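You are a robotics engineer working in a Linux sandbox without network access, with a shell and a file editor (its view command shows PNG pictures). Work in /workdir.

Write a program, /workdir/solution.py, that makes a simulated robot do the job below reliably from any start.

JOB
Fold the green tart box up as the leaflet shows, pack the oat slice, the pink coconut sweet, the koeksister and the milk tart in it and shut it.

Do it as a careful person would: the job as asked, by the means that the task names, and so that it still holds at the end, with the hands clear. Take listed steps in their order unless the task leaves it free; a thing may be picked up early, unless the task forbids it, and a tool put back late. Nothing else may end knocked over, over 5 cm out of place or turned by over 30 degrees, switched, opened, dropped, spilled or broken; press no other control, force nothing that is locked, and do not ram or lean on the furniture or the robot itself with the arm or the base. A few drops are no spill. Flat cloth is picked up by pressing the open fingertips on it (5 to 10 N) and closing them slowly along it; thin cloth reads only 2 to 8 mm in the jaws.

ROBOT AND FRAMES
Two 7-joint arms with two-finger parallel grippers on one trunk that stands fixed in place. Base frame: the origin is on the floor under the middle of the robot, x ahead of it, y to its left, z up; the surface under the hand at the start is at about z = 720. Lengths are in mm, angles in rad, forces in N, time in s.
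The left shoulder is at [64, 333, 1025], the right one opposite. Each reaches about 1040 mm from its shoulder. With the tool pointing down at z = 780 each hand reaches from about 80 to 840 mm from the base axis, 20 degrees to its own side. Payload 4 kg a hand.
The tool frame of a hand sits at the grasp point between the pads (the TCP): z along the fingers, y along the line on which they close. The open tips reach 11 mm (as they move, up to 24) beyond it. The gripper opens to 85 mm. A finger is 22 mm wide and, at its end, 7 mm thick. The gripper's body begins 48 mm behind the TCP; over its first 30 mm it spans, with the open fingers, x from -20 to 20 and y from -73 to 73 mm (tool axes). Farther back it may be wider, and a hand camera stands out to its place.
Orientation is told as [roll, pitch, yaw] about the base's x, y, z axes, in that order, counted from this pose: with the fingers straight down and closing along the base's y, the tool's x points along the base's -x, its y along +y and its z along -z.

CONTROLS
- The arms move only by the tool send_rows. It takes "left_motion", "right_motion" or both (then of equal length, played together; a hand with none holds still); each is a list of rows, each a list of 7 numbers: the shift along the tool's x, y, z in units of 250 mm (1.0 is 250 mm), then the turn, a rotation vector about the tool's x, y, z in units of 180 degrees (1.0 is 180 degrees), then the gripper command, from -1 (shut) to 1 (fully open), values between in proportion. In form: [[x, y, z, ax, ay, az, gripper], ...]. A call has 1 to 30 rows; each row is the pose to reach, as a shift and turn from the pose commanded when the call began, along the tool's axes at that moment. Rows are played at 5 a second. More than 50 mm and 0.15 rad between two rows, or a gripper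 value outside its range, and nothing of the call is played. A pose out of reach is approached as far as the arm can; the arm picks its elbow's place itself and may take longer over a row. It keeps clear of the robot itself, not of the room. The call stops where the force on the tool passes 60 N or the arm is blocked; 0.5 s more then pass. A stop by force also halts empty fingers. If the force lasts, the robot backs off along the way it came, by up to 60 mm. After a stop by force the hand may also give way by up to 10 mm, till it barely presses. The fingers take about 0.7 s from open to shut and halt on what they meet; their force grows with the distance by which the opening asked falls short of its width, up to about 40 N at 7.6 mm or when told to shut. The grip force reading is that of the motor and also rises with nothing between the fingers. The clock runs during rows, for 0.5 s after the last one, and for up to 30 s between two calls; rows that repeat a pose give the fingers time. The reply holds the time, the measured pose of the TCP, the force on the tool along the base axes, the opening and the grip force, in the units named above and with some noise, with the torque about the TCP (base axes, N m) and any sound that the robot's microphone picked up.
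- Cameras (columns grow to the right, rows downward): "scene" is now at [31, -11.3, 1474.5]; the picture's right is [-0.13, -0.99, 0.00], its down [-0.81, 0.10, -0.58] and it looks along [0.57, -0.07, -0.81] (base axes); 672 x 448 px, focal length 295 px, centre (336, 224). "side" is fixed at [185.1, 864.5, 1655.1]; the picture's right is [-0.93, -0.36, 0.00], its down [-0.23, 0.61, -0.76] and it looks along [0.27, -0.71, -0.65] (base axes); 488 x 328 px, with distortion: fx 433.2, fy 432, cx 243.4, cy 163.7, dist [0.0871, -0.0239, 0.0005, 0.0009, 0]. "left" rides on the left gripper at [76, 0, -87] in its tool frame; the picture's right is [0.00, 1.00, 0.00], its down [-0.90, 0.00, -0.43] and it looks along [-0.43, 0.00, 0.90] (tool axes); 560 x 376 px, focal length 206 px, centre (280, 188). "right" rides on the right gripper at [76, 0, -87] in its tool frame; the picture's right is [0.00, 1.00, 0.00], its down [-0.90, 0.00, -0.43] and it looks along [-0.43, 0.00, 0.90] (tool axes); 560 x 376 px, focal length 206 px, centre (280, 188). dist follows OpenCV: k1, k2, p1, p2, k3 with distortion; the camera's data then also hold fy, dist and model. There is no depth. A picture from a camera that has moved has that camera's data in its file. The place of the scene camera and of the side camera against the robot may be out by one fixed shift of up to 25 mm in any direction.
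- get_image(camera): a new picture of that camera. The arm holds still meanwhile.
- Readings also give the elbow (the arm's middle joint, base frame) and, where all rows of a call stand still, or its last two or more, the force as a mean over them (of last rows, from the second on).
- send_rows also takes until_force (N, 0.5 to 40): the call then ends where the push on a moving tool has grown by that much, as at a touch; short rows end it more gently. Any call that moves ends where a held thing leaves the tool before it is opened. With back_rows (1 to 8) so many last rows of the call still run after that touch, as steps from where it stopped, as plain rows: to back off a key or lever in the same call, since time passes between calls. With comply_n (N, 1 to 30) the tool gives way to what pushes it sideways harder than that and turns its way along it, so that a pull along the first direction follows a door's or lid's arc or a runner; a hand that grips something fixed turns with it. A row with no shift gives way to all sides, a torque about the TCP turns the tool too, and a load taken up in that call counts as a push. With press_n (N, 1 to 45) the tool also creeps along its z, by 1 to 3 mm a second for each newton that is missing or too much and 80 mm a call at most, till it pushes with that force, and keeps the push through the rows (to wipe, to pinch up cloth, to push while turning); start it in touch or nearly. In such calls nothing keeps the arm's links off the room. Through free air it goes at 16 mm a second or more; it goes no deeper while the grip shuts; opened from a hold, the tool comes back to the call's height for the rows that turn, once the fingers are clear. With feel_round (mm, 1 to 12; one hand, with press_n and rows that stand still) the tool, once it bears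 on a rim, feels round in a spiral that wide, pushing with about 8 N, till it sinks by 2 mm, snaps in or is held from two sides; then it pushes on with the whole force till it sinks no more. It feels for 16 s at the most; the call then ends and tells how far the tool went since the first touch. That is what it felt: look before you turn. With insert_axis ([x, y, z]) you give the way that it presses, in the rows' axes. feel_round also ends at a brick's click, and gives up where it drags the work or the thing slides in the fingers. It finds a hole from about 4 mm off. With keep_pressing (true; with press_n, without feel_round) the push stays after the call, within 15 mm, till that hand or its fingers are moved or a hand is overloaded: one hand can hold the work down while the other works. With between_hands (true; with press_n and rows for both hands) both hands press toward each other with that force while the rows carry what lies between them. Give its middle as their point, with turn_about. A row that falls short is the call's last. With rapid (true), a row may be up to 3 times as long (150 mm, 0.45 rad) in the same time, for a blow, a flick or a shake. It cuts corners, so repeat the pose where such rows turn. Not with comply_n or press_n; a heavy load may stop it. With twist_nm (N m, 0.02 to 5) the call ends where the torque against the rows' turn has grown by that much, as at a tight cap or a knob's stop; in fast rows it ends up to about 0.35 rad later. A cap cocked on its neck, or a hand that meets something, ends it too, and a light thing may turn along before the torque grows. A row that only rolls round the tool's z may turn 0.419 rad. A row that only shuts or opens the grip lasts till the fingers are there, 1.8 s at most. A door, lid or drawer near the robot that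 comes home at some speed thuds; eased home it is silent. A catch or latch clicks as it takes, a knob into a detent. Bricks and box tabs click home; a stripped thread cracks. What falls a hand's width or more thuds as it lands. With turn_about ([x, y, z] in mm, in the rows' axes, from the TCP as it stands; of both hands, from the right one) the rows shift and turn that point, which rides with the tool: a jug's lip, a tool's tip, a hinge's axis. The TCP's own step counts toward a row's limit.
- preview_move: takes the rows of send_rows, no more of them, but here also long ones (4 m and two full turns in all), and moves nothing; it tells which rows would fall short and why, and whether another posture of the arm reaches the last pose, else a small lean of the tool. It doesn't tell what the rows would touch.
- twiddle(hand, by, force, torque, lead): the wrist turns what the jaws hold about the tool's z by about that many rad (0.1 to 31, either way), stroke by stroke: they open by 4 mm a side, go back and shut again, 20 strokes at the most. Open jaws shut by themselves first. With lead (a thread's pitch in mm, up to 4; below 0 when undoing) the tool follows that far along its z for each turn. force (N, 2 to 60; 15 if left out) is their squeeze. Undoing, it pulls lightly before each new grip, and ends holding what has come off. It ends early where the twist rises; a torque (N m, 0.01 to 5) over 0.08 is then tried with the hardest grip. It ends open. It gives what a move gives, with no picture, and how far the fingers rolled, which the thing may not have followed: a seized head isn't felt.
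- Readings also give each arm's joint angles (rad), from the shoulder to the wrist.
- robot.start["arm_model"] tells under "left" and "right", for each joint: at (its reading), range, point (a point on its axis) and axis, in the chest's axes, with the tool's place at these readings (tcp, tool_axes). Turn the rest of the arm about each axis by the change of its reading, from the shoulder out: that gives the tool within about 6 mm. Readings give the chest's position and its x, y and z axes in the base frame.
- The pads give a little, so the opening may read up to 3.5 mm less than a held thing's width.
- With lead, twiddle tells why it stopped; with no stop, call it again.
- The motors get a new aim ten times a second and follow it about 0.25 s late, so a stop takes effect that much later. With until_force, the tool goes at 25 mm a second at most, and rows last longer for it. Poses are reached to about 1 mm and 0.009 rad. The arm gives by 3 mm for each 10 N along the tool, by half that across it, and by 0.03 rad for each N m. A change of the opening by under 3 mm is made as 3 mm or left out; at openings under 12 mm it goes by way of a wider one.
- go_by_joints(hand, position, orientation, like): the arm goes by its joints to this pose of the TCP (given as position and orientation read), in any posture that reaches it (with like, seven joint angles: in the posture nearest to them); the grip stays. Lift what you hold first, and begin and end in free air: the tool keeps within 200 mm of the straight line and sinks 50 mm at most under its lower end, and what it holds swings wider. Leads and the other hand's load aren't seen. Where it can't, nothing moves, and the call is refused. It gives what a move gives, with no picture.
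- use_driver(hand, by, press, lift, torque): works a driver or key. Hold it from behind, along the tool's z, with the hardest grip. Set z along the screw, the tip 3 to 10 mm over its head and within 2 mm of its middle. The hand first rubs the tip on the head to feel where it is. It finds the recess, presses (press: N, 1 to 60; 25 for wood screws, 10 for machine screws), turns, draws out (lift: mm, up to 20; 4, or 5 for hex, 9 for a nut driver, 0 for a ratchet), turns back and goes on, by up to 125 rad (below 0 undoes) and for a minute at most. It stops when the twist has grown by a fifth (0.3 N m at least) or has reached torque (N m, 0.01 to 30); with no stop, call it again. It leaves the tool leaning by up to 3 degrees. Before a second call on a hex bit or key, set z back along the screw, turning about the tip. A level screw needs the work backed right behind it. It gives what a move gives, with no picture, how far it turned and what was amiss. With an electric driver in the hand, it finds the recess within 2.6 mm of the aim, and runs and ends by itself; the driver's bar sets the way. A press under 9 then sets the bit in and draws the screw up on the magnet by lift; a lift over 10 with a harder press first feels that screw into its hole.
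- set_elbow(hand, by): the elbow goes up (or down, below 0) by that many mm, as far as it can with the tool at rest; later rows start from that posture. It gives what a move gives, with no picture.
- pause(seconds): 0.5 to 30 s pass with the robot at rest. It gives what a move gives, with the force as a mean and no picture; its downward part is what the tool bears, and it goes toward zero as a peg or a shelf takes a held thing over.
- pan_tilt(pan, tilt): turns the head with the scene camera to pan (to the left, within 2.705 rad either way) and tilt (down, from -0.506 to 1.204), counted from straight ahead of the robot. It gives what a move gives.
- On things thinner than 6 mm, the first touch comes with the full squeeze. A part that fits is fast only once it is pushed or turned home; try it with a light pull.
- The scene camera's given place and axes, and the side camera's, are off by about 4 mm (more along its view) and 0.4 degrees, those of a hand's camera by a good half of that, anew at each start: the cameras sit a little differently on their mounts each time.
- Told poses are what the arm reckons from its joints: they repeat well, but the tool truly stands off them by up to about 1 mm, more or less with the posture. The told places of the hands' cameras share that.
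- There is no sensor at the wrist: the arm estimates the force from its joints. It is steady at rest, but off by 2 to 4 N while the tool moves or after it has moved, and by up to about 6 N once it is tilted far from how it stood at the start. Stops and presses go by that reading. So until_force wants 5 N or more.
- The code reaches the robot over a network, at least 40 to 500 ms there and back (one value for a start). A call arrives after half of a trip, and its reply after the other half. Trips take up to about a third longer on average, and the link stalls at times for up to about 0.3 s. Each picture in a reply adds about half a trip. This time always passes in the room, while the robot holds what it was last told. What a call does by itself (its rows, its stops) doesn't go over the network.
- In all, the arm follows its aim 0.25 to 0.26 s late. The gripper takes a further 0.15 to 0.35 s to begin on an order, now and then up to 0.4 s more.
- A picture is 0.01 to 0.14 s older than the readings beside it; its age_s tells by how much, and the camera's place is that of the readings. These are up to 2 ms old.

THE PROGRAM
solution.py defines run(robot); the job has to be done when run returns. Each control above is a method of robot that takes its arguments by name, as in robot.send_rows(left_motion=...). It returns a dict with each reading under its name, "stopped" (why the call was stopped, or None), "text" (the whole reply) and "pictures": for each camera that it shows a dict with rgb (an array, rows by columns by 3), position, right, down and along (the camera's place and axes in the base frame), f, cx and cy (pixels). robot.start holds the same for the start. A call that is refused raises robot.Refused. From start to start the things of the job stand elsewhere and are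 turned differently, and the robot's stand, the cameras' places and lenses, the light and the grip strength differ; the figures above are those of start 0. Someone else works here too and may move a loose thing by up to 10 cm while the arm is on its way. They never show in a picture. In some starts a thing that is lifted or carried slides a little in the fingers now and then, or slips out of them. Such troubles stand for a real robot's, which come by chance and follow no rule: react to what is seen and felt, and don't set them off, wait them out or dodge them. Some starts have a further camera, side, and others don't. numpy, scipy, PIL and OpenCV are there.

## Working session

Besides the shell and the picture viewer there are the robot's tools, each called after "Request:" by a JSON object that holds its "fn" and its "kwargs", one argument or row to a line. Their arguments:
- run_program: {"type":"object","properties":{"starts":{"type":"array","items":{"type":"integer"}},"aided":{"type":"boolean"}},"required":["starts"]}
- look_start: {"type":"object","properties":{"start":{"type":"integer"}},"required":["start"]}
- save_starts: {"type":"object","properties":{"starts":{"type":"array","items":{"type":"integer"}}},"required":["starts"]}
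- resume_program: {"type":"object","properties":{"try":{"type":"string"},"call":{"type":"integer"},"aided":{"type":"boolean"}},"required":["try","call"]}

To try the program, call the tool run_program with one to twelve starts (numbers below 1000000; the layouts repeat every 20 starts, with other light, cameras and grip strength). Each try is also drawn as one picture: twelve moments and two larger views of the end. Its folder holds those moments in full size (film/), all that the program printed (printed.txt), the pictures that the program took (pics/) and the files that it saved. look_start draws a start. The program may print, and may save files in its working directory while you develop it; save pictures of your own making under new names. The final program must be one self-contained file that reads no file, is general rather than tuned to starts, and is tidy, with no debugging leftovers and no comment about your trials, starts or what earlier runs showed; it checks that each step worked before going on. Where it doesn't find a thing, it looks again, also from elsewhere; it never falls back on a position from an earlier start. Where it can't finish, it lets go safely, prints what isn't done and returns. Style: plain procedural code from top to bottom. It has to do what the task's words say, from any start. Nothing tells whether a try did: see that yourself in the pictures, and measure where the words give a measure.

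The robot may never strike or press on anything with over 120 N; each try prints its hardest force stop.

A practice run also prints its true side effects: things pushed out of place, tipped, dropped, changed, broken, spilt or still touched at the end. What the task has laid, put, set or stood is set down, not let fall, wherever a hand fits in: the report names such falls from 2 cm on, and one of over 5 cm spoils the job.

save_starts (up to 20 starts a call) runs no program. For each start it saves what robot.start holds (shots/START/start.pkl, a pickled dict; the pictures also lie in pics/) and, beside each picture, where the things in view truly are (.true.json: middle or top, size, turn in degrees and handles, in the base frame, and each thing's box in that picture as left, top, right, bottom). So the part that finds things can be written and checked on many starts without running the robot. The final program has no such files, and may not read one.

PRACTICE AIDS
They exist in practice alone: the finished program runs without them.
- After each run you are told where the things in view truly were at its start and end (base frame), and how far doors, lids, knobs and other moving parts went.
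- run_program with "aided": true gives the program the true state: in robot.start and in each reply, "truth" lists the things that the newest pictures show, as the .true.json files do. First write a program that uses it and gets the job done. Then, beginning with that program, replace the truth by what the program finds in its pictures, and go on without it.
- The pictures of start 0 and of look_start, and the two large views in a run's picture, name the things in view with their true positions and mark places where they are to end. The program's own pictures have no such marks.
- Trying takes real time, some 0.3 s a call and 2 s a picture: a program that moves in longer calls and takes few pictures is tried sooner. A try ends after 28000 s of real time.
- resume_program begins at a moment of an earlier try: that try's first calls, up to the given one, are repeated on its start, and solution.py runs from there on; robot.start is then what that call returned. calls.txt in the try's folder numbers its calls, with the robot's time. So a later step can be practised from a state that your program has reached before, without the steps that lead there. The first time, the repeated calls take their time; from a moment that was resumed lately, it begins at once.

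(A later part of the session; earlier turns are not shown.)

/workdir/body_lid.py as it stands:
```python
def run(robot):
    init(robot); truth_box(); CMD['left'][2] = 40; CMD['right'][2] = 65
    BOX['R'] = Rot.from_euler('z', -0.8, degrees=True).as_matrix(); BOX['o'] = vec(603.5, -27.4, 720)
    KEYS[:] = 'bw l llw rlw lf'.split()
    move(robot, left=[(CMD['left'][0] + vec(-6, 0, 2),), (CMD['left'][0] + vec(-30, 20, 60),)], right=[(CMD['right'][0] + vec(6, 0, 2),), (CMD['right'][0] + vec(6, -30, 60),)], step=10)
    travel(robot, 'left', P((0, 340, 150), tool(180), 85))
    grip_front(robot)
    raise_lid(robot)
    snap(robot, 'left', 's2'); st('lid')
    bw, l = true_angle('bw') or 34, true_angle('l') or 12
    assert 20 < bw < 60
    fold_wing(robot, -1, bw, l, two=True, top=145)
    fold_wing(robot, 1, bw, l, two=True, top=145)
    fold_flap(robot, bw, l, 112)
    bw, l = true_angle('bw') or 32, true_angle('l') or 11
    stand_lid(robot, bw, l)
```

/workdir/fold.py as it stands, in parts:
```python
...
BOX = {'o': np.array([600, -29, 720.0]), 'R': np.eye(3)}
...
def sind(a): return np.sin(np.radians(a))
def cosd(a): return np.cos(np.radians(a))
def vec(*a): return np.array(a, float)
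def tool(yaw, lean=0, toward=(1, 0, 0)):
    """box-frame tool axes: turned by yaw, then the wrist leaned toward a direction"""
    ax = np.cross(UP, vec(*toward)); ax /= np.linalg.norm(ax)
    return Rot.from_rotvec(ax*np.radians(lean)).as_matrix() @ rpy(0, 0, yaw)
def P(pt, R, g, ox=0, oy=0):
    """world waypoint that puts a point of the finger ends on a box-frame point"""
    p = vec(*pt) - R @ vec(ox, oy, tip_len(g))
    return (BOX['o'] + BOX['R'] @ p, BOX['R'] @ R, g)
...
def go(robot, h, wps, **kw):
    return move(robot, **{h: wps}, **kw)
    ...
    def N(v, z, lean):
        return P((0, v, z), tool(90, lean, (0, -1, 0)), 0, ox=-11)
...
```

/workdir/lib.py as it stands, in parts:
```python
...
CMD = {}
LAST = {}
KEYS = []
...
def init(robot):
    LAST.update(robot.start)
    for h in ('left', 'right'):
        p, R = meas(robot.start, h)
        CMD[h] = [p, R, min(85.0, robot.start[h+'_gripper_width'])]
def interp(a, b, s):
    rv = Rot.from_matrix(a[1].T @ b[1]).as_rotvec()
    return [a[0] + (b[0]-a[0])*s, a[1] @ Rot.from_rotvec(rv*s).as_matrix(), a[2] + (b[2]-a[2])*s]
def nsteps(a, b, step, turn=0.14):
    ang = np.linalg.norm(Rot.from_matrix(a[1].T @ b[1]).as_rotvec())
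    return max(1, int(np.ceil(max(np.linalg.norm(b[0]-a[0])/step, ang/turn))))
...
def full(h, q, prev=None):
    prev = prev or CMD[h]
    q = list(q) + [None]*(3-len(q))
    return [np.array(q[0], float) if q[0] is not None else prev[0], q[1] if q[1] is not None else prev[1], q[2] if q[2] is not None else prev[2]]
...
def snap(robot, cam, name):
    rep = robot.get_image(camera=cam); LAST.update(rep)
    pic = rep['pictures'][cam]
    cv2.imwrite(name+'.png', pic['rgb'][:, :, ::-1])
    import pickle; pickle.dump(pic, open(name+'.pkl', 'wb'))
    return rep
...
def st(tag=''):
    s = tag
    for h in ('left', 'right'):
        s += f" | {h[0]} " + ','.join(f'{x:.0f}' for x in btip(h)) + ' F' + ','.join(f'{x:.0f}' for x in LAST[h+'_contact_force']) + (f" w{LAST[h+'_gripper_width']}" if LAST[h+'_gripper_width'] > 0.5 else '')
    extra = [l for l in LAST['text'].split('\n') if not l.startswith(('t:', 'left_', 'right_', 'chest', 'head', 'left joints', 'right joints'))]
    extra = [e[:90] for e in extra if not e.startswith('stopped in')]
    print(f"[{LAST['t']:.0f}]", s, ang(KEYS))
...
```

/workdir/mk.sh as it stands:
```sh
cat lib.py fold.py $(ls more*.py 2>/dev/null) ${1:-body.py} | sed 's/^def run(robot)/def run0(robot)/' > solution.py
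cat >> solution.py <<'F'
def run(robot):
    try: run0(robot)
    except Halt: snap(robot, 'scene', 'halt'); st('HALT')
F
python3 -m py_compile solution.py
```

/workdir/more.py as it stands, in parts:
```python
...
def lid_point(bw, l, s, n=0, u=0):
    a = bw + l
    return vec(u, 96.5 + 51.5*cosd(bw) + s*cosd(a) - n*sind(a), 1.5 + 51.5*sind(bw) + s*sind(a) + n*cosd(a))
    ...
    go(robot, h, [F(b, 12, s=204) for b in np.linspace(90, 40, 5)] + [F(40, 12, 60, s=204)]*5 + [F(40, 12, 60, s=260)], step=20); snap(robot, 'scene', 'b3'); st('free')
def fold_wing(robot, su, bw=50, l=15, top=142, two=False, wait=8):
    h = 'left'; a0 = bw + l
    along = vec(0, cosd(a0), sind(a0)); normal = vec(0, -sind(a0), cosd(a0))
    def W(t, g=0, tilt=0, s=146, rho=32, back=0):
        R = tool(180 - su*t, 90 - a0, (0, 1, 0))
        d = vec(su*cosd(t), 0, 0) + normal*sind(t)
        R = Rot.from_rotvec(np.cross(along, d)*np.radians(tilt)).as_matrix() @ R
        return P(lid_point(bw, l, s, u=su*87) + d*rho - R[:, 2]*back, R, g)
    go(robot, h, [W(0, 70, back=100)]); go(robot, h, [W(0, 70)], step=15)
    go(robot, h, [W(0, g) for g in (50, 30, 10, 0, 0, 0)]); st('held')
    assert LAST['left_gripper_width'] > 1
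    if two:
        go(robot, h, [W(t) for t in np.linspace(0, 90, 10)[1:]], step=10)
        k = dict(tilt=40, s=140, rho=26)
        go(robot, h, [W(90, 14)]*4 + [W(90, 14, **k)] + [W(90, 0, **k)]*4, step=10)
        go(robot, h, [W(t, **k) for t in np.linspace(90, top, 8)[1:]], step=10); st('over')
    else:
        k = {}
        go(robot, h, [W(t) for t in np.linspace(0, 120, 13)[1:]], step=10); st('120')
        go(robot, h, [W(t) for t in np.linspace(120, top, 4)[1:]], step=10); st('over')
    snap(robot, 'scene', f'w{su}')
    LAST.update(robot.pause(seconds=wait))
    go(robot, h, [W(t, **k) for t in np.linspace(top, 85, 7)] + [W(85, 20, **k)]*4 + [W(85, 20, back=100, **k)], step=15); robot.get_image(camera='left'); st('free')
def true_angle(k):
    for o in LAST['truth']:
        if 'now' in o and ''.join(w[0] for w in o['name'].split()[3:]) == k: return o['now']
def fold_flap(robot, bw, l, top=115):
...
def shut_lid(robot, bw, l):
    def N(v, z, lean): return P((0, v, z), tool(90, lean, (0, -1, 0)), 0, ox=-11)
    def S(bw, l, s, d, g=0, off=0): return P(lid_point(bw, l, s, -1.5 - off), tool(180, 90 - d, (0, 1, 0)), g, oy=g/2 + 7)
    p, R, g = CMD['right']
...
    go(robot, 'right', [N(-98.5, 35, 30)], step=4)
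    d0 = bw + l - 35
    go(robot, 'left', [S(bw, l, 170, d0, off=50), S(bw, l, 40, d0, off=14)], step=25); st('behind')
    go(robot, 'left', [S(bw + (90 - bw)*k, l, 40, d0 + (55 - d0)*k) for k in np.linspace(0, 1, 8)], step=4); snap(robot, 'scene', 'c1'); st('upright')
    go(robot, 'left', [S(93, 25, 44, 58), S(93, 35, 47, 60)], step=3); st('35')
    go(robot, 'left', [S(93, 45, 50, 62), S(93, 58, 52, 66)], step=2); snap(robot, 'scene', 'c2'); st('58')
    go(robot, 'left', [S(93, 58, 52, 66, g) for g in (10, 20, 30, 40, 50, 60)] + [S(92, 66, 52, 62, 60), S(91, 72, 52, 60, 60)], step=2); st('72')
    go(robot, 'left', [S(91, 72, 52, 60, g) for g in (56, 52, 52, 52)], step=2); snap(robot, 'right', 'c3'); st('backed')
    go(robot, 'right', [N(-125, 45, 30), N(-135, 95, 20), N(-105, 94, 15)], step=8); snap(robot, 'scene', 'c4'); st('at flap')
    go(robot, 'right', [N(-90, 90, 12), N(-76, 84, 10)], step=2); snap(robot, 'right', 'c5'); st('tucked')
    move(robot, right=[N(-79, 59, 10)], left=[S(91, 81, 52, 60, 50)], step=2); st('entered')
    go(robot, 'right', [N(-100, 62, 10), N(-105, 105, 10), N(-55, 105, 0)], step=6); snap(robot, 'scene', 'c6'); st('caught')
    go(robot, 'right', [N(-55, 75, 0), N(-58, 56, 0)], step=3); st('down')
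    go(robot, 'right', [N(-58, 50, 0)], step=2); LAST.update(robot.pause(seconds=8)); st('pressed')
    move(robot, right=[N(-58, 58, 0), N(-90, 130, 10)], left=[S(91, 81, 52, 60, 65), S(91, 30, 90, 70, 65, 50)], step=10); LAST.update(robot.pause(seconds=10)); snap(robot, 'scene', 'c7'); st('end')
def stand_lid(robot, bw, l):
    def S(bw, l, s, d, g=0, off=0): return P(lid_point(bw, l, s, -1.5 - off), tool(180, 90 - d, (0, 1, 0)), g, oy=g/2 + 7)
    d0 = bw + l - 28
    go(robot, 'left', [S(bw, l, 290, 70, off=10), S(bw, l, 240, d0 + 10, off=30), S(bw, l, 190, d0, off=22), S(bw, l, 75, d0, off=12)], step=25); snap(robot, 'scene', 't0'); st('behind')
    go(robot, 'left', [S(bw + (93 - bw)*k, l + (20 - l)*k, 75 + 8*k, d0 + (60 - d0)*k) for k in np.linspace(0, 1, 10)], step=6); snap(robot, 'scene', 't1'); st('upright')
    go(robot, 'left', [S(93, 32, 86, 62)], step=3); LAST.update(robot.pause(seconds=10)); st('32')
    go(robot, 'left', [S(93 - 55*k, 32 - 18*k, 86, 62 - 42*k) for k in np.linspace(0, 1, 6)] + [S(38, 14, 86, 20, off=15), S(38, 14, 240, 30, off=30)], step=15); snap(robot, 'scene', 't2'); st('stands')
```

```bash
cd /workdir
cat >> fold.py <<'E'
def glide(robot, h, wp, step=35):
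    """free-air move in pieces, keeping the right elbow off the window"""
    a = list(CMD[h]); b = full(h, wp)
    n = nsteps(a, b, 300, 0.45)
    for i in range(n):
        go(robot, h, [interp(a, b, (i + 1)/n)], step=step)
        if h == 'right' and LAST['right_elbow'][1] < -345:
            e = LAST['right_elbow']; LAST.update(robot.set_elbow(hand=h, by=80)); print('   elbow', e, '->', LAST['right_elbow'])
    print('   glide', h, LAST[h + '_elbow'])
E
python3 - <<'E'
s=open('/workdir/more.py').read()
s=s.replace("""    go(robot, 'right', [(p, R, 30)]*4 + [(p - R[:, 2]*80, R, 30), N(-140, 100, 35), N(-110, 35, 35)], step=20)
""","""    print(LAST['right_elbow'])
    go(robot, 'right', [(p, R, 30)]*4 + [(p - R[:, 2]*80, R, 30)], step=20)
    glide(robot, 'right', P((0, -130, 110), tool(0), 0)); glide(robot, 'right', P((0, -130, 110), tool(90), 0)); glide(robot, 'right', N(-140, 100, 30))
    go(robot, 'right', [N(-110, 35, 30)], step=20)
""").replace("N(-98.5, 35, 35)","N(-98.5, 35, 30)")
open('/workdir/more.py','w').write(s)
E
sh mk.sh
```

```text
(no output)
```

Request:
{"fn": "resume_program", "kwargs": {
  "try": "036_start17",
  "call": 191,
  "aided": true
}}

```text
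start 17: the program ran to its end; ended at 713 s after 33 calls; force stops 0; side effects: tart box flap is still touched; picture: runs/038_start17/film.png
truly, at the start (base frame, mm): green tart box middle [600.0, -29.0, 721.0], turned 0.0 degrees; oat slice middle [551.0, -356.0, 739.0], turned -100.0 degrees; green tart box inside top [600.0, -27.0, 723.0], turned 0.0 degrees; pink coconut sweet middle [485.0, -350.0, 740.0], turned -88.0 degrees; koeksister middle [615.0, -362.0, 740.0], turned -91.0 degrees; milk tart middle [684.0, -368.0, 740.0], turned -95.0 degrees; green tart box left side middle [483.0, -29.0, 721.0], turned to 0.0 degrees (shut 90.0, open 0.0); green tart box back wall middle [600.0, 93.0, 721.0], turned to -0.0 degrees (shut 90.0, open 0.0); green tart box left back ear middle [483.0, 93.0, 721.0], turned to 0.0 degrees (shut 90.0, open 0.0); cake board middle [587.0, -359.0, 725.0], turned -95.0 degrees; green tart box right side middle [717.0, -29.0, 721.0], turned to 0.0 degrees (shut 90.0, open 0.0); green tart box front wall middle [600.0, -151.0, 721.0], turned to -0.0 degrees (shut 90.0, open 0.0); green tart box right back ear middle [717.0, 93.0, 721.0], turned to 0.0 degrees (shut 90.0, open 0.0); green tart box left front ear middle [483.0, -151.0, 721.0], turned to -0.0 degrees (shut 90.0, open 0.0); green tart box lid middle [600.0, 210.0, 721.0], turned to 0.0 degrees (shut 90.0, open 0.0); green tart box left lid wing middle [493.0, 214.0, 721.0], turned to 0.0 degrees (shut 90.0, open 0.0)
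truly, at the end (base frame, mm): green tart box middle [598.0, -147.0, 721.0], turned -1.0 degrees; oat slice middle [551.0, -356.0, 739.0], turned -100.0 degrees; green tart box inside top [598.0, -146.0, 723.0], turned -1.0 degrees; pink coconut sweet middle [485.0, -350.0, 740.0], turned -88.0 degrees; koeksister middle [615.0, -362.0, 740.0], turned -91.0 degrees; milk tart middle [684.0, -368.0, 740.0], turned -95.0 degrees; green tart box lid flap middle [601.0, 47.0, 940.0], turned to 65.3 degrees (shut 90.0, open 0.0); green tart box lid middle [601.0, 23.0, 841.0], turned to 19.8 degrees (shut 90.0, open 0.0); green tart box right lid wing middle [691.0, 5.0, 853.0], turned to 79.2 degrees (shut 90.0, open 0.0); green tart box left lid wing middle [510.0, 8.0, 853.0], turned to 79.7 degrees (shut 90.0, open 0.0); green tart box wall top middle [597.0, -241.0, 773.0], turned to 85.4 degrees (shut 90.0, open 0.0); green tart box right side middle [690.0, -149.0, 747.0], turned to 90.5 degrees (shut 90.0, open 0.0); green tart box left side middle [507.0, -146.0, 747.0], turned to 90.6 degrees (shut 90.0, open 0.0); green tart box right back ear middle [662.0, -54.0, 747.0], turned to 87.4 degrees (shut 90.0, open 0.0); green tart box inner wall middle [597.0, -237.0, 748.0], turned to 93.8 degrees (shut 90.0, open 0.0); green tart box left back ear middle [537.0, -52.0, 747.0], turned to 87.8 degrees (shut 90.0, open 0.0)
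truly, parts that move: green tart box left side turns from 90 (shut) to 0 (open) degrees: 0 at the start, 0 to 90.9 on the way, 90.6 at the end; green tart box back wall turns from 90 (shut) to 0 (open) degrees: -0 at the start, -0 to 91.4 on the way, 48.2 at the end; green tart box left back ear turns from 90 (shut) to 0 (open) degrees: 0 at the start, 0 to 113 on the way, 87.8 at the end; green tart box right side turns from 90 (shut) to 0 (open) degrees: 0 at the start, 0 to 90.8 on the way, 90.5 at the end; green tart box front wall turns from 90 (shut) to 0 (open) degrees: -0 at the start, -0 to 90.6 on the way, 90.6 at the end; green tart box right back ear turns from 90 (shut) to 0 (open) degrees: 0 at the start, 0 to 113 on the way, 87.4 at the end; green tart box left front ear turns from 90 (shut) to 0 (open) degrees: -0 at the start, -0 to 90 on the way, 89.9 at the end; green tart box lid turns from 90 (shut) to 0 (open) degrees: 0 at the start, 0 to 39.9 on the way, 19.8 at the end
[318.9, -165.1, 1312.1]
   glide right [311.0, -96.1, 1267.9]
   glide right [320.1, -151.9, 1304.0]
   glide right [366.0, -290.1, 1310.0]
[642] behind | l -1,168,59 F0,2,0 | r 1,-108,30 F1,-1,-2 box 602,-28,721 y-1 t0 bw=41 l=14 llw=80 rlw=80
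[648] upright | l -1,94,87 F-0,4,0 | r 1,-108,30 F1,-2,-2 box 603,-28,722 y-1 t0 bw=86 l=19 llw=80 rlw=80
[651] 35 | l -1,74,87 F-0,6,1 | r 1,-109,30 F0,-5,-2 box 603,-29,724 y-1 t2 bw=90 l=35 llw=80 rlw=80
[655] 58 | l 2,65,81 F-0,13,8 | r 3,-115,29 F-1,-10,-2 box 605,-37,721 y-1 t0 bw=91 l=40 llw=80 rlw=80
[662] 72 | l 1,79,56 F2,4,8 w63.6 | r 1,-108,30 F-1,-5,-2 box 603,-30,721 y-1 t0 bw=91 l=40 llw=80 rlw=80
[664] backed | l 1,76,58 F1,5,7 w55.2 | r 1,-108,30 F-1,-5,-2 box 603,-30,721 y-1 t0 bw=91 l=40 llw=80 ls=91 rlw=80
[668] at flap | l 0,79,55 F0,7,5 w54.0 | r 2,-121,92 F0,-10,-2 box 602,-55,744 y-1 t13 bw=90 l=40 lf=65 llw=80 rlw=79
[673] tucked | l 3,90,55 F-0,21,5 w53.6 | r 3,-106,80 F1,-24,-4 box 605,-36,737 y-1 t9 bw=91 l=40 lf=65 llw=80 rlw=79
[677] entered | l 4,84,52 F1,19,10 w53.6 | r 2,-106,54 F2,-19,-7 box 605,-28,724 y-2 t1 bw=91 l=39 lf=65 llw=80 rlw=79
[683] caught | l -1,72,46 F0,2,-1 w50.0 | r 1,-66,106 F-0,-2,-1 box 598,-147,721 y-1 t0 bw=48 l=20 lf=65 llw=80 ls=91 rlw=79 rs=90
[688] down | l -1,72,46 F0,2,-1 w50.0 | r 1,-69,56 F1,-0,-2 box 598,-147,721 y-1 t0 bw=48 l=20 llw=80 ls=91 rlw=79 rs=90
[698] pressed | l -1,72,46 F0,2,-1 w50.0 | r 1,-69,50 F1,-2,-0 box 598,-147,721 y-1 t0 bw=48 l=20 llw=80 ls=91 rlw=79 rs=90
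[712] end | l -1,131,143 F1,2,0 w65.2 | r 0,-101,128 F1,-3,-2 box 598,-147,721 y-1 t0 l=20 lf=65 llw=80 ls=91 rlw=79 rs=90
```

```bash
cd /workdir
awk '$2>474 && $2<486' runs/036_start17/calls.txt
python3 - <<'E'
s=open('/workdir/more.py').read()
a=s.index("def fold_wing"); b=s.index("def true_angle")
s=s[:a]+'''def fold_wing(robot, su, bw, l, top=150, wait=8, gamma=50):
    h = 'left'; a0 = bw + l
    along = vec(0, cosd(a0), sind(a0)); normal = vec(0, -sind(a0), cosd(a0))
    def W(t, g=0, tilt=0, back=0):
        d = vec(su*cosd(t), 0, 0) + normal*sind(t)
        turn = Rot.from_rotvec(np.cross(along, d)*np.radians(tilt)).as_matrix()
        R = turn @ tool(180 - su*t, 90 - a0, (0, 1, 0))
        return P(lid_point(bw, l, 156, u=su*87) + d*33.5 + turn @ (d*2.5 - along*(7 - back)), R, g)
    go(robot, h, [W(0, 70, back=100)]); go(robot, h, [W(0, 70)], step=15)
    go(robot, h, [W(0, g) for g in (50, 30, 10, 0, 0, 0)]); st('held')
    assert LAST['left_gripper_width'] > 1
    go(robot, h, [W(t) for t in np.linspace(0, 90, 10)[1:]] + [W(90, tilt=k) for k in np.linspace(0, gamma, 9)[1:]], step=10); st('pivoted')
    go(robot, h, [W(t, tilt=gamma) for t in np.linspace(90, 140, 7)[1:]], step=10); st('140')
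    for t in range(144, top + 1, 4): go(robot, h, [W(t, tilt=gamma)]); st(f'{t}')
    LAST.update(robot.pause(seconds=wait))
    go(robot, h, [W(t, tilt=gamma) for t in np.linspace(top, 92, 7)] + [W(92, 20, gamma)]*4 + [W(92, 20, gamma, 90)], step=15); robot.get_image(camera='left'); st('free')
'''+s[b:]
s=s.replace("""snap(robot, 'scene', 'c2'); st('58')
""","""snap(robot, 'scene', 'c2'); st('58')
    if np.linalg.norm(LAST['left_position'] - CMD['left'][0]) > 6: raise Halt
""")
open('/workdir/more.py','w').write(s)
E
cat > body.py <<'E'
def run(robot):
    init(robot); CMD['left'][2] = 60; CMD['right'][2] = 6
    BOX['R'] = Rot.from_euler('z', -0.9, degrees=True).as_matrix(); BOX['o'] = vec(602.5, -27.8, 720)
    KEYS[:] = 'bw l llw rlw lf'.split()
    fold_wing(robot, -1, 33, 12, top=152)
    fold_wing(robot, 1, 33, 12, top=152)
    fold_flap(robot, 32, 12, 112)
    stand_lid(robot, 30, 13)
E
sh mk.sh
```

```text
150 474.6 s pause
151 480.5 s send_rows
152 480.8 s get_image
153 481.4 s get_image
154 484.0 s send_rows
```

```bash
cd /workdir && cat lib.py && cat fold.py
```

```text
import numpy as np, cv2
np.set_printoptions(suppress=True, precision=1)
from scipy.spatial.transform import Rotation as Rot
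R0 = np.diag([-1.0, 1.0, -1.0])
CMD = {}
LAST = {}
KEYS = []
def rpy(r=0, p=0, y=0):
    return Rot.from_euler('xyz', [r, p, y], degrees=True).as_matrix() @ R0
def meas(rep, h):
    return np.array(rep[h+'_position'], float), Rot.from_euler('xyz', rep[h+'_orientation']).as_matrix() @ R0
def init(robot):
    LAST.update(robot.start)
    for h in ('left', 'right'):
        p, R = meas(robot.start, h)
        CMD[h] = [p, R, min(85.0, robot.start[h+'_gripper_width'])]
def interp(a, b, s):
    rv = Rot.from_matrix(a[1].T @ b[1]).as_rotvec()
    return [a[0] + (b[0]-a[0])*s, a[1] @ Rot.from_rotvec(rv*s).as_matrix(), a[2] + (b[2]-a[2])*s]
def nsteps(a, b, step, turn=0.14):
    ang = np.linalg.norm(Rot.from_matrix(a[1].T @ b[1]).as_rotvec())
    return max(1, int(np.ceil(max(np.linalg.norm(b[0]-a[0])/step, ang/turn))))
def row(c, q):
    return [*(c[1].T @ (q[0]-c[0])/250), *(Rot.from_matrix(c[1].T @ q[1]).as_rotvec()/np.pi), float(np.clip(q[2]/42.5-1, -1, 1))]
def play(robot, paths, **kw):
    n = max(len(p) for p in paths.values())
    for i in range(0, n, 30):
        args = {}; ends = {}
        for h, p in paths.items():
            p = (p + [p[-1]]*n)[:n][i:i+30]
            args[h+'_motion'] = [[float(v) for v in row(CMD[h], q)] for q in p]
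            ends[h] = p[-1]
        rep = robot.send_rows(**args, **kw)
        LAST.update(rep)
        if rep['right_elbow'][1] < -370: print('  ELBOW', rep['right_elbow'])
        ex = [l for l in rep['text'].split('\n') if not l.startswith(('t:', 'left_', 'right_', 'chest', 'head', 'left joints', 'right joints')) and 'as much as was asked' not in l and 'so far' not in l]
        if ex: print(f"  ! [{rep['t']:.0f}]", ' / '.join(ex)[:330], {h: (rep[h+'_joint angles'], rep[h+'_elbow']) for h in paths} if 'short' in ex[0] else '')
        for h in paths:
            CMD[h] = list(ends[h])
            if rep['stopped'] or kw.get('press_n') or 'short by' in rep['text']:
                CMD[h][0], CMD[h][1] = meas(rep, h)
        if rep['stopped'] and not kw.get('until_force'):
            raise Halt
        if rep['stopped'] or 'short by' in rep['text']:
            break
    return rep
def full(h, q, prev=None):
    prev = prev or CMD[h]
    q = list(q) + [None]*(3-len(q))
    return [np.array(q[0], float) if q[0] is not None else prev[0], q[1] if q[1] is not None else prev[1], q[2] if q[2] is not None else prev[2]]
def move(robot, step=40, turn=0.14, **kw):
    """move(robot, left=[(p,R,g),...], right=[...]) waypoints"""
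    W = {h: kw.pop(h) for h in ('left', 'right') if h in kw}
    paths = {h: [] for h in W}
    cur = {h: CMD[h] for h in W}
    for k in range(max(len(w) for w in W.values())):
        nxt = {h: full(h, W[h][k], cur[h]) if k < len(W[h]) else cur[h] for h in W}
        n = max(nsteps(cur[h], nxt[h], step, turn) for h in W)
        for h in W:
            paths[h] += [interp(cur[h], nxt[h], (i+1)/n) for i in range(n)]
        cur = nxt
    return play(robot, paths, **kw)
def snap(robot, cam, name):
    rep = robot.get_image(camera=cam); LAST.update(rep)
    pic = rep['pictures'][cam]
    cv2.imwrite(name+'.png', pic['rgb'][:, :, ::-1])
    import pickle; pickle.dump(pic, open(name+'.pkl', 'wb'))
    return rep
def tip_len(g):
    s = np.clip((g/2 - 5.6)/57.5, -1, 1)
    return 24.0 - 57.5*(1 - np.sqrt(1 - s*s))
def T(tip, R, g):
    """waypoint from the place of the middle of the finger ends"""
    return (np.array(tip, float) - R[:, 2]*tip_len(g), R, g)
def tip(h):
    p, R = meas(LAST, h)
    return p + R[:, 2]*tip_len(CMD[h][2])
def st(tag=''):
    s = tag
    for h in ('left', 'right'):
        s += f" | {h[0]} " + ','.join(f'{x:.0f}' for x in btip(h)) + ' F' + ','.join(f'{x:.0f}' for x in LAST[h+'_contact_force']) + (f" w{LAST[h+'_gripper_width']}" if LAST[h+'_gripper_width'] > 0.5 else '')
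    extra = [l for l in LAST['text'].split('\n') if not l.startswith(('t:', 'left_', 'right_', 'chest', 'head', 'left joints', 'right joints'))]
    extra = [e[:90] for e in extra if not e.startswith('stopped in')]
    print(f"[{LAST['t']:.0f}]", s, ang(KEYS))
def tr(robot, tag='', cam='scene', name=None):
    rep = snap(robot, cam, name) if name else robot.get_image(camera=cam)
    out = []
    for o in rep.get('truth', []):
        if o['name'] == 'green tart box':
            out.append(f"box {o['centre']} yaw {o['yaw']} tilt {o['tilt']}")
        elif 'now' in o and 'tart box' in o['name']:
            out.append(f"{''.join(w[0] for w in o['name'].split()[3:])}={o['now']:.0f}")
    print('   TRUTH', tag, ' '.join(out[:1] + sorted(out[1:])))
    return rep

def ang(keys=None):
    out = []
    for o in LAST.get('truth', []):
        if o['name'] == 'green tart box':
            out.insert(0, f"box {o['centre'][0]:.0f},{o['centre'][1]:.0f},{o['centre'][2]:.0f} y{o['yaw']:.0f} t{o['tilt']}")
        elif 'now' in o and 'tart box' in o['name']:
            k = ''.join(w[0] for w in o['name'].split()[3:])
            if (not keys and abs(o['now']) > 0.5) or (keys and k in keys): out.append(f"{k}={o['now']:.0f}")
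    return ' '.join(out[:1] + sorted(out[1:]))
class Halt(Exception): pass
UP = np.array([0, 0, 1.0])
BOX = {'o': np.array([600, -29, 720.0]), 'R': np.eye(3)}
SHOULDER = {'left': np.array([64, 333.0]), 'right': np.array([64, -333.0])}
def sind(a): return np.sin(np.radians(a))
def cosd(a): return np.cos(np.radians(a))
def vec(*a): return np.array(a, float)
def tool(yaw, lean=0, toward=(1, 0, 0)):
    """box-frame tool axes: turned by yaw, then the wrist leaned toward a direction"""
    ax = np.cross(UP, vec(*toward)); ax /= np.linalg.norm(ax)
    return Rot.from_rotvec(ax*np.radians(lean)).as_matrix() @ rpy(0, 0, yaw)
def P(pt, R, g, ox=0, oy=0):
    """world waypoint that puts a point of the finger ends on a box-frame point"""
    p = vec(*pt) - R @ vec(ox, oy, tip_len(g))
    return (BOX['o'] + BOX['R'] @ p, BOX['R'] @ R, g)
def btip(h):
    return BOX['R'].T @ (tip(h) - BOX['o'])
def truth_box():
    for o in LAST.get('truth', []):
        if o['name'] == 'green tart box':
            BOX['o'] = vec(o['centre'][0], o['centre'][1], 720); BOX['R'] = Rot.from_euler('z', o['yaw'], degrees=True).as_matrix()
def go(robot, h, wps, **kw):
    return move(robot, **{h: wps}, **kw)
def rise(robot, h, height=110):
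    p, R = meas(LAST, h)
    dz = max(0, height - btip(h)[2])
    return go(robot, h, [(p + UP*min(dz, 3), R), (p + UP*dz, R)], step=20)
def travel(robot, h, wp, height=110):
    p, R, g = CMD[h]
    z0 = BOX['o'][2] + height
    a = p + UP*max(0, z0 - (p + R[:, 2]*24)[2]); b = wp[0] + UP*max(0, z0 - (wp[0] + wp[1][:, 2]*24)[2])
    y0 = yaw_of(R); y1 = yaw_of(wp[1])
    mid = []
    if abs(y1 - y0) > 120:
        mid = [(a + (b-a)*s, rpy(0, 0, y0 + (y1-y0)*s), wp[2]) for s in (0.33, 0.66)]
    go(robot, h, [(a, R, g)] + mid + [(b, wp[1], wp[2])])
    return go(robot, h, [wp], step=20)
def yaw_of(R):
    y = np.degrees(np.arctan2(-R[0, 1] + -R[1, 0], R[1, 1] - R[0, 0]))
    return (y + 30) % 360 - 30
def hold(robot, h, u, v, R, depth=20, top=3):
    travel(robot, h, P((u, v, top + 12), R, 0))
    wp = P((u, v, top + 1), R, 0)
    d = SHOULDER[h] - wp[0][:2]; d = np.append(0.38*d/np.linalg.norm(d), -1)
    go(robot, h, [wp, (wp[0] + d*depth,)], step=4)
    CMD[h+'_free'] = wp
def unhold(robot, h):
    wp = CMD.pop(h+'_free')
    go(robot, h, [wp, (wp[0] + UP*8,)], step=5)
OTHER = {'left': 'right', 'right': 'left'}
def fold_flat(robot, h, hinge, out, L, yaw, top, wait=0, push=13, lean=3.5):
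    hinge = vec(*hinge, 0); out = vec(*out, 0); o = OTHER[h]
    def C(s, z, g=85, lean=3.5):
        R = tool(yaw, lean, out)
        return P(hinge + out*s + UP*z, R, g, oy=g/2*np.sign(R[:, 1] @ out))
    rest = (CMD[o][0],); brace = (CMD[o][0] + BOX['R'] @ out*5,)
    travel(robot, h, C(L + 7, 10))
    move(robot, **{h: [C(L + 7, -3.5), C(L, -3.5), C(L - push, -3)], o: [rest, rest, brace]}, step=2.5); st('pushed')
    go(robot, h, [C(L*cosd(a) - push, L*sind(a) - a/10) for a in (5, 15, 25, 35, 42)], step=2); st('lifted')
    move(robot, **{h: [C(L*cosd(42), L*sind(42) - 2), C(L + 5, L*0.45), C(L + 5, 5)], o: [rest]}, step=6); st('under')
    go(robot, h, [C(L - 4, 5), C(L - 9, 13), C(L*0.62, 0.48*L), C(L*0.42, 0.64*L)], step=3); st('up')
    r = L - 11
    def A(a): return C(r*cosd(a) + 1.5*sind(a), 1.5 + r*sind(a) - 1.5*cosd(a), 30, lean)
    go(robot, h, [A(a) for a in np.linspace(85, top, 12)], step=5); st('over')
    if wait: LAST.update(robot.pause(seconds=wait)); st('waited')
    go(robot, h, [A(a) for a in np.linspace(top, 90, 5)] + [C(L*0.6, r + 4, 30), C(L*0.6, L + 25, 30)], step=10); st('released')
def fold_ear(robot, h, su, sv, top=150, wait=4):
    turn = su*sv
    yaw0 = 90 if turn > 0 else 270
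    def E(a, g=0, out=0, z=24):
        d = vec(-su*sind(a), sv*cosd(a), 0)
        return P(vec(su*(92 + out), sv*93, z) + 42*d, tool(yaw0 + turn*a), g)
    travel(robot, h, E(0, 50, 6))
    go(robot, h, [E(0, 30, 3), E(0, 10), E(0), E(0)], step=2); st('ear held')
    go(robot, h, [E(a) for a in np.linspace(0, top, 21)[1:]], step=10); 
    LAST.update(robot.pause(seconds=wait)); st('ear over')
    go(robot, h, [E(a) for a in np.linspace(top, 85, 10)] + [E(85, 10), E(85, 20), E(85, 20), E(85, 20), E(85, 20, z=45), E(85, 20, z=85)], step=15); st('ear free')
def raise_front(robot):
    h = 'right'; L = 106.5
    def O(v, z, lean=3.5, g=85):
        return P((0, v, z), tool(0, lean, (0, -1, 0)), g, oy=-g/2)
    def C(r, a, lean=3.5, g=85, dz=0):
        return O(-96.5 - r*cosd(a), r*sind(a) + dz, lean, g)
    def M(a, push, lean=3.5, dz=0):
        return O(-150.5 - 52.5*cosd(a) + push, 52.5*sind(a) + dz, lean)
    travel(robot, h, M(0, -6, dz=10))
    go(robot, h, [M(0, -6, dz=-3.5), M(0, 0, dz=-3.5), M(0, 11, dz=-3)], step=2.5); st('pushed')
    go(robot, h, [M(a, 11, l, -a/10) for a, l in ((5, 3.5), (15, 5), (25, 10), (35, 15), (45, 20), (58, 20))], step=2); st('58')
    go(robot, h, [M(58, 0, 20, -6), O(-207, 30, 25), O(-205, 14, 30), O(-190, 4.5, 33)], step=6); st('under')
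    def K(f, b, lean, g=85, s=28):
        return O(-96.5 - 54*cosd(f) - s*cosd(f + b) - 1.5*sind(f + b), 1.5 + 54*sind(f) + s*sind(f + b) - 1.5*cosd(f + b), lean, g)
    go(robot, h, [O(-178, 12, 35), K(0, 50, 35), K(15, 50, 35), K(30, 50, 35)], step=3); st('30')
    go(robot, h, [K(45, 50, 35, 60), K(60, 50, 30, 40), K(75, 50, 25, 40), K(92, 50, 20, 40)], step=4)
    LAST.update(robot.pause(seconds=6)); st('wall up')
    go(robot, h, [K(70, 35, 25, 40), O(-150, 70, 25, 40), O(-175, 115, 25, 0)], step=12); st('free')
def crease_top(robot):
    h = 'right'
    def N(v, z, lean):
        return P((0, v, z), tool(90, lean, (0, -1, 0)), 0, ox=-11)
    go(robot, h, [N(-165, 120, 20), N(-160, 66, 20)], step=15); st('ready')
    go(robot, h, [N(-135, 66, 20), N(-105, 72, 20), N(-84, 70, 15)], step=5); st('tipped')
    go(robot, h, [N(-76, 60, 8), N(-74, 42, 3)], step=2.5)
    LAST.update(robot.pause(seconds=5)); st('ridge')
    go(robot, h, [N(-62, 46, 0), N(-48, 44, 0), N(-48, 30, 0)], step=2.5)
    LAST.update(robot.pause(seconds=5)); st('iw')
    go(robot, h, [N(-50, 50, 0), N(-75, 85, 5), N(-130, 120, 15)], step=10); st('free')
def roll_front(robot):
    h = 'right'
    def J(outer, inner, g=None):
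        d = vec(*inner) - vec(*outer); m = (vec(*inner) + vec(*outer))/2
        w = np.linalg.norm(d)
        return P((0, m[0], m[1]), tool(0, np.degrees(np.arctan2(d[1], d[0])), (0, -1, 0)), w if g is None else g)
    go(robot, h, [J((-185, 85), (-144, 119)), J((-170, 44), (-129, 78))], step=15); st('ready')
    go(robot, h, [J((-145, 38), (-104, 72)), J((-120, 38), (-80, 69))], step=6); st('tipped')
    go(robot, h, [J((-98.5, 38), (-68, 61)), J((-98.5, 32), (-64, 46))], step=2.5); st('level')
    go(robot, h, [J((-98.5, 23), (-66, 30)), J((-98.5, 18), (-75, 20))], step=1.5); st('down')
    go(robot, h, [J((-98.5, 16), (-84, 16))]*5, step=1.5); st('14')
    go(robot, h, [J((-98.5, 16), (-88, 16), 9)]*6, step=1.5); st('9')
    snap(robot, 'scene', 's2')
    go(robot, h, [J((-98.5, 20), (-88, 20), 30)]*5 + [J((-98.5, 110), (-88, 110), 30)], step=15); st('off')
def glide(robot, h, wp, step=35):
    """free-air move in pieces, keeping the right elbow off the window"""
    a = list(CMD[h]); b = full(h, wp)
    n = nsteps(a, b, 300, 0.45)
    for i in range(n):
        go(robot, h, [interp(a, b, (i + 1)/n)], step=step)
        if h == 'right' and LAST['right_elbow'][1] < -345:
            e = LAST['right_elbow']; LAST.update(robot.set_elbow(hand=h, by=80)); print('   elbow', e, '->', LAST['right_elbow'])
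    print('   glide', h, LAST[h + '_elbow'])
```

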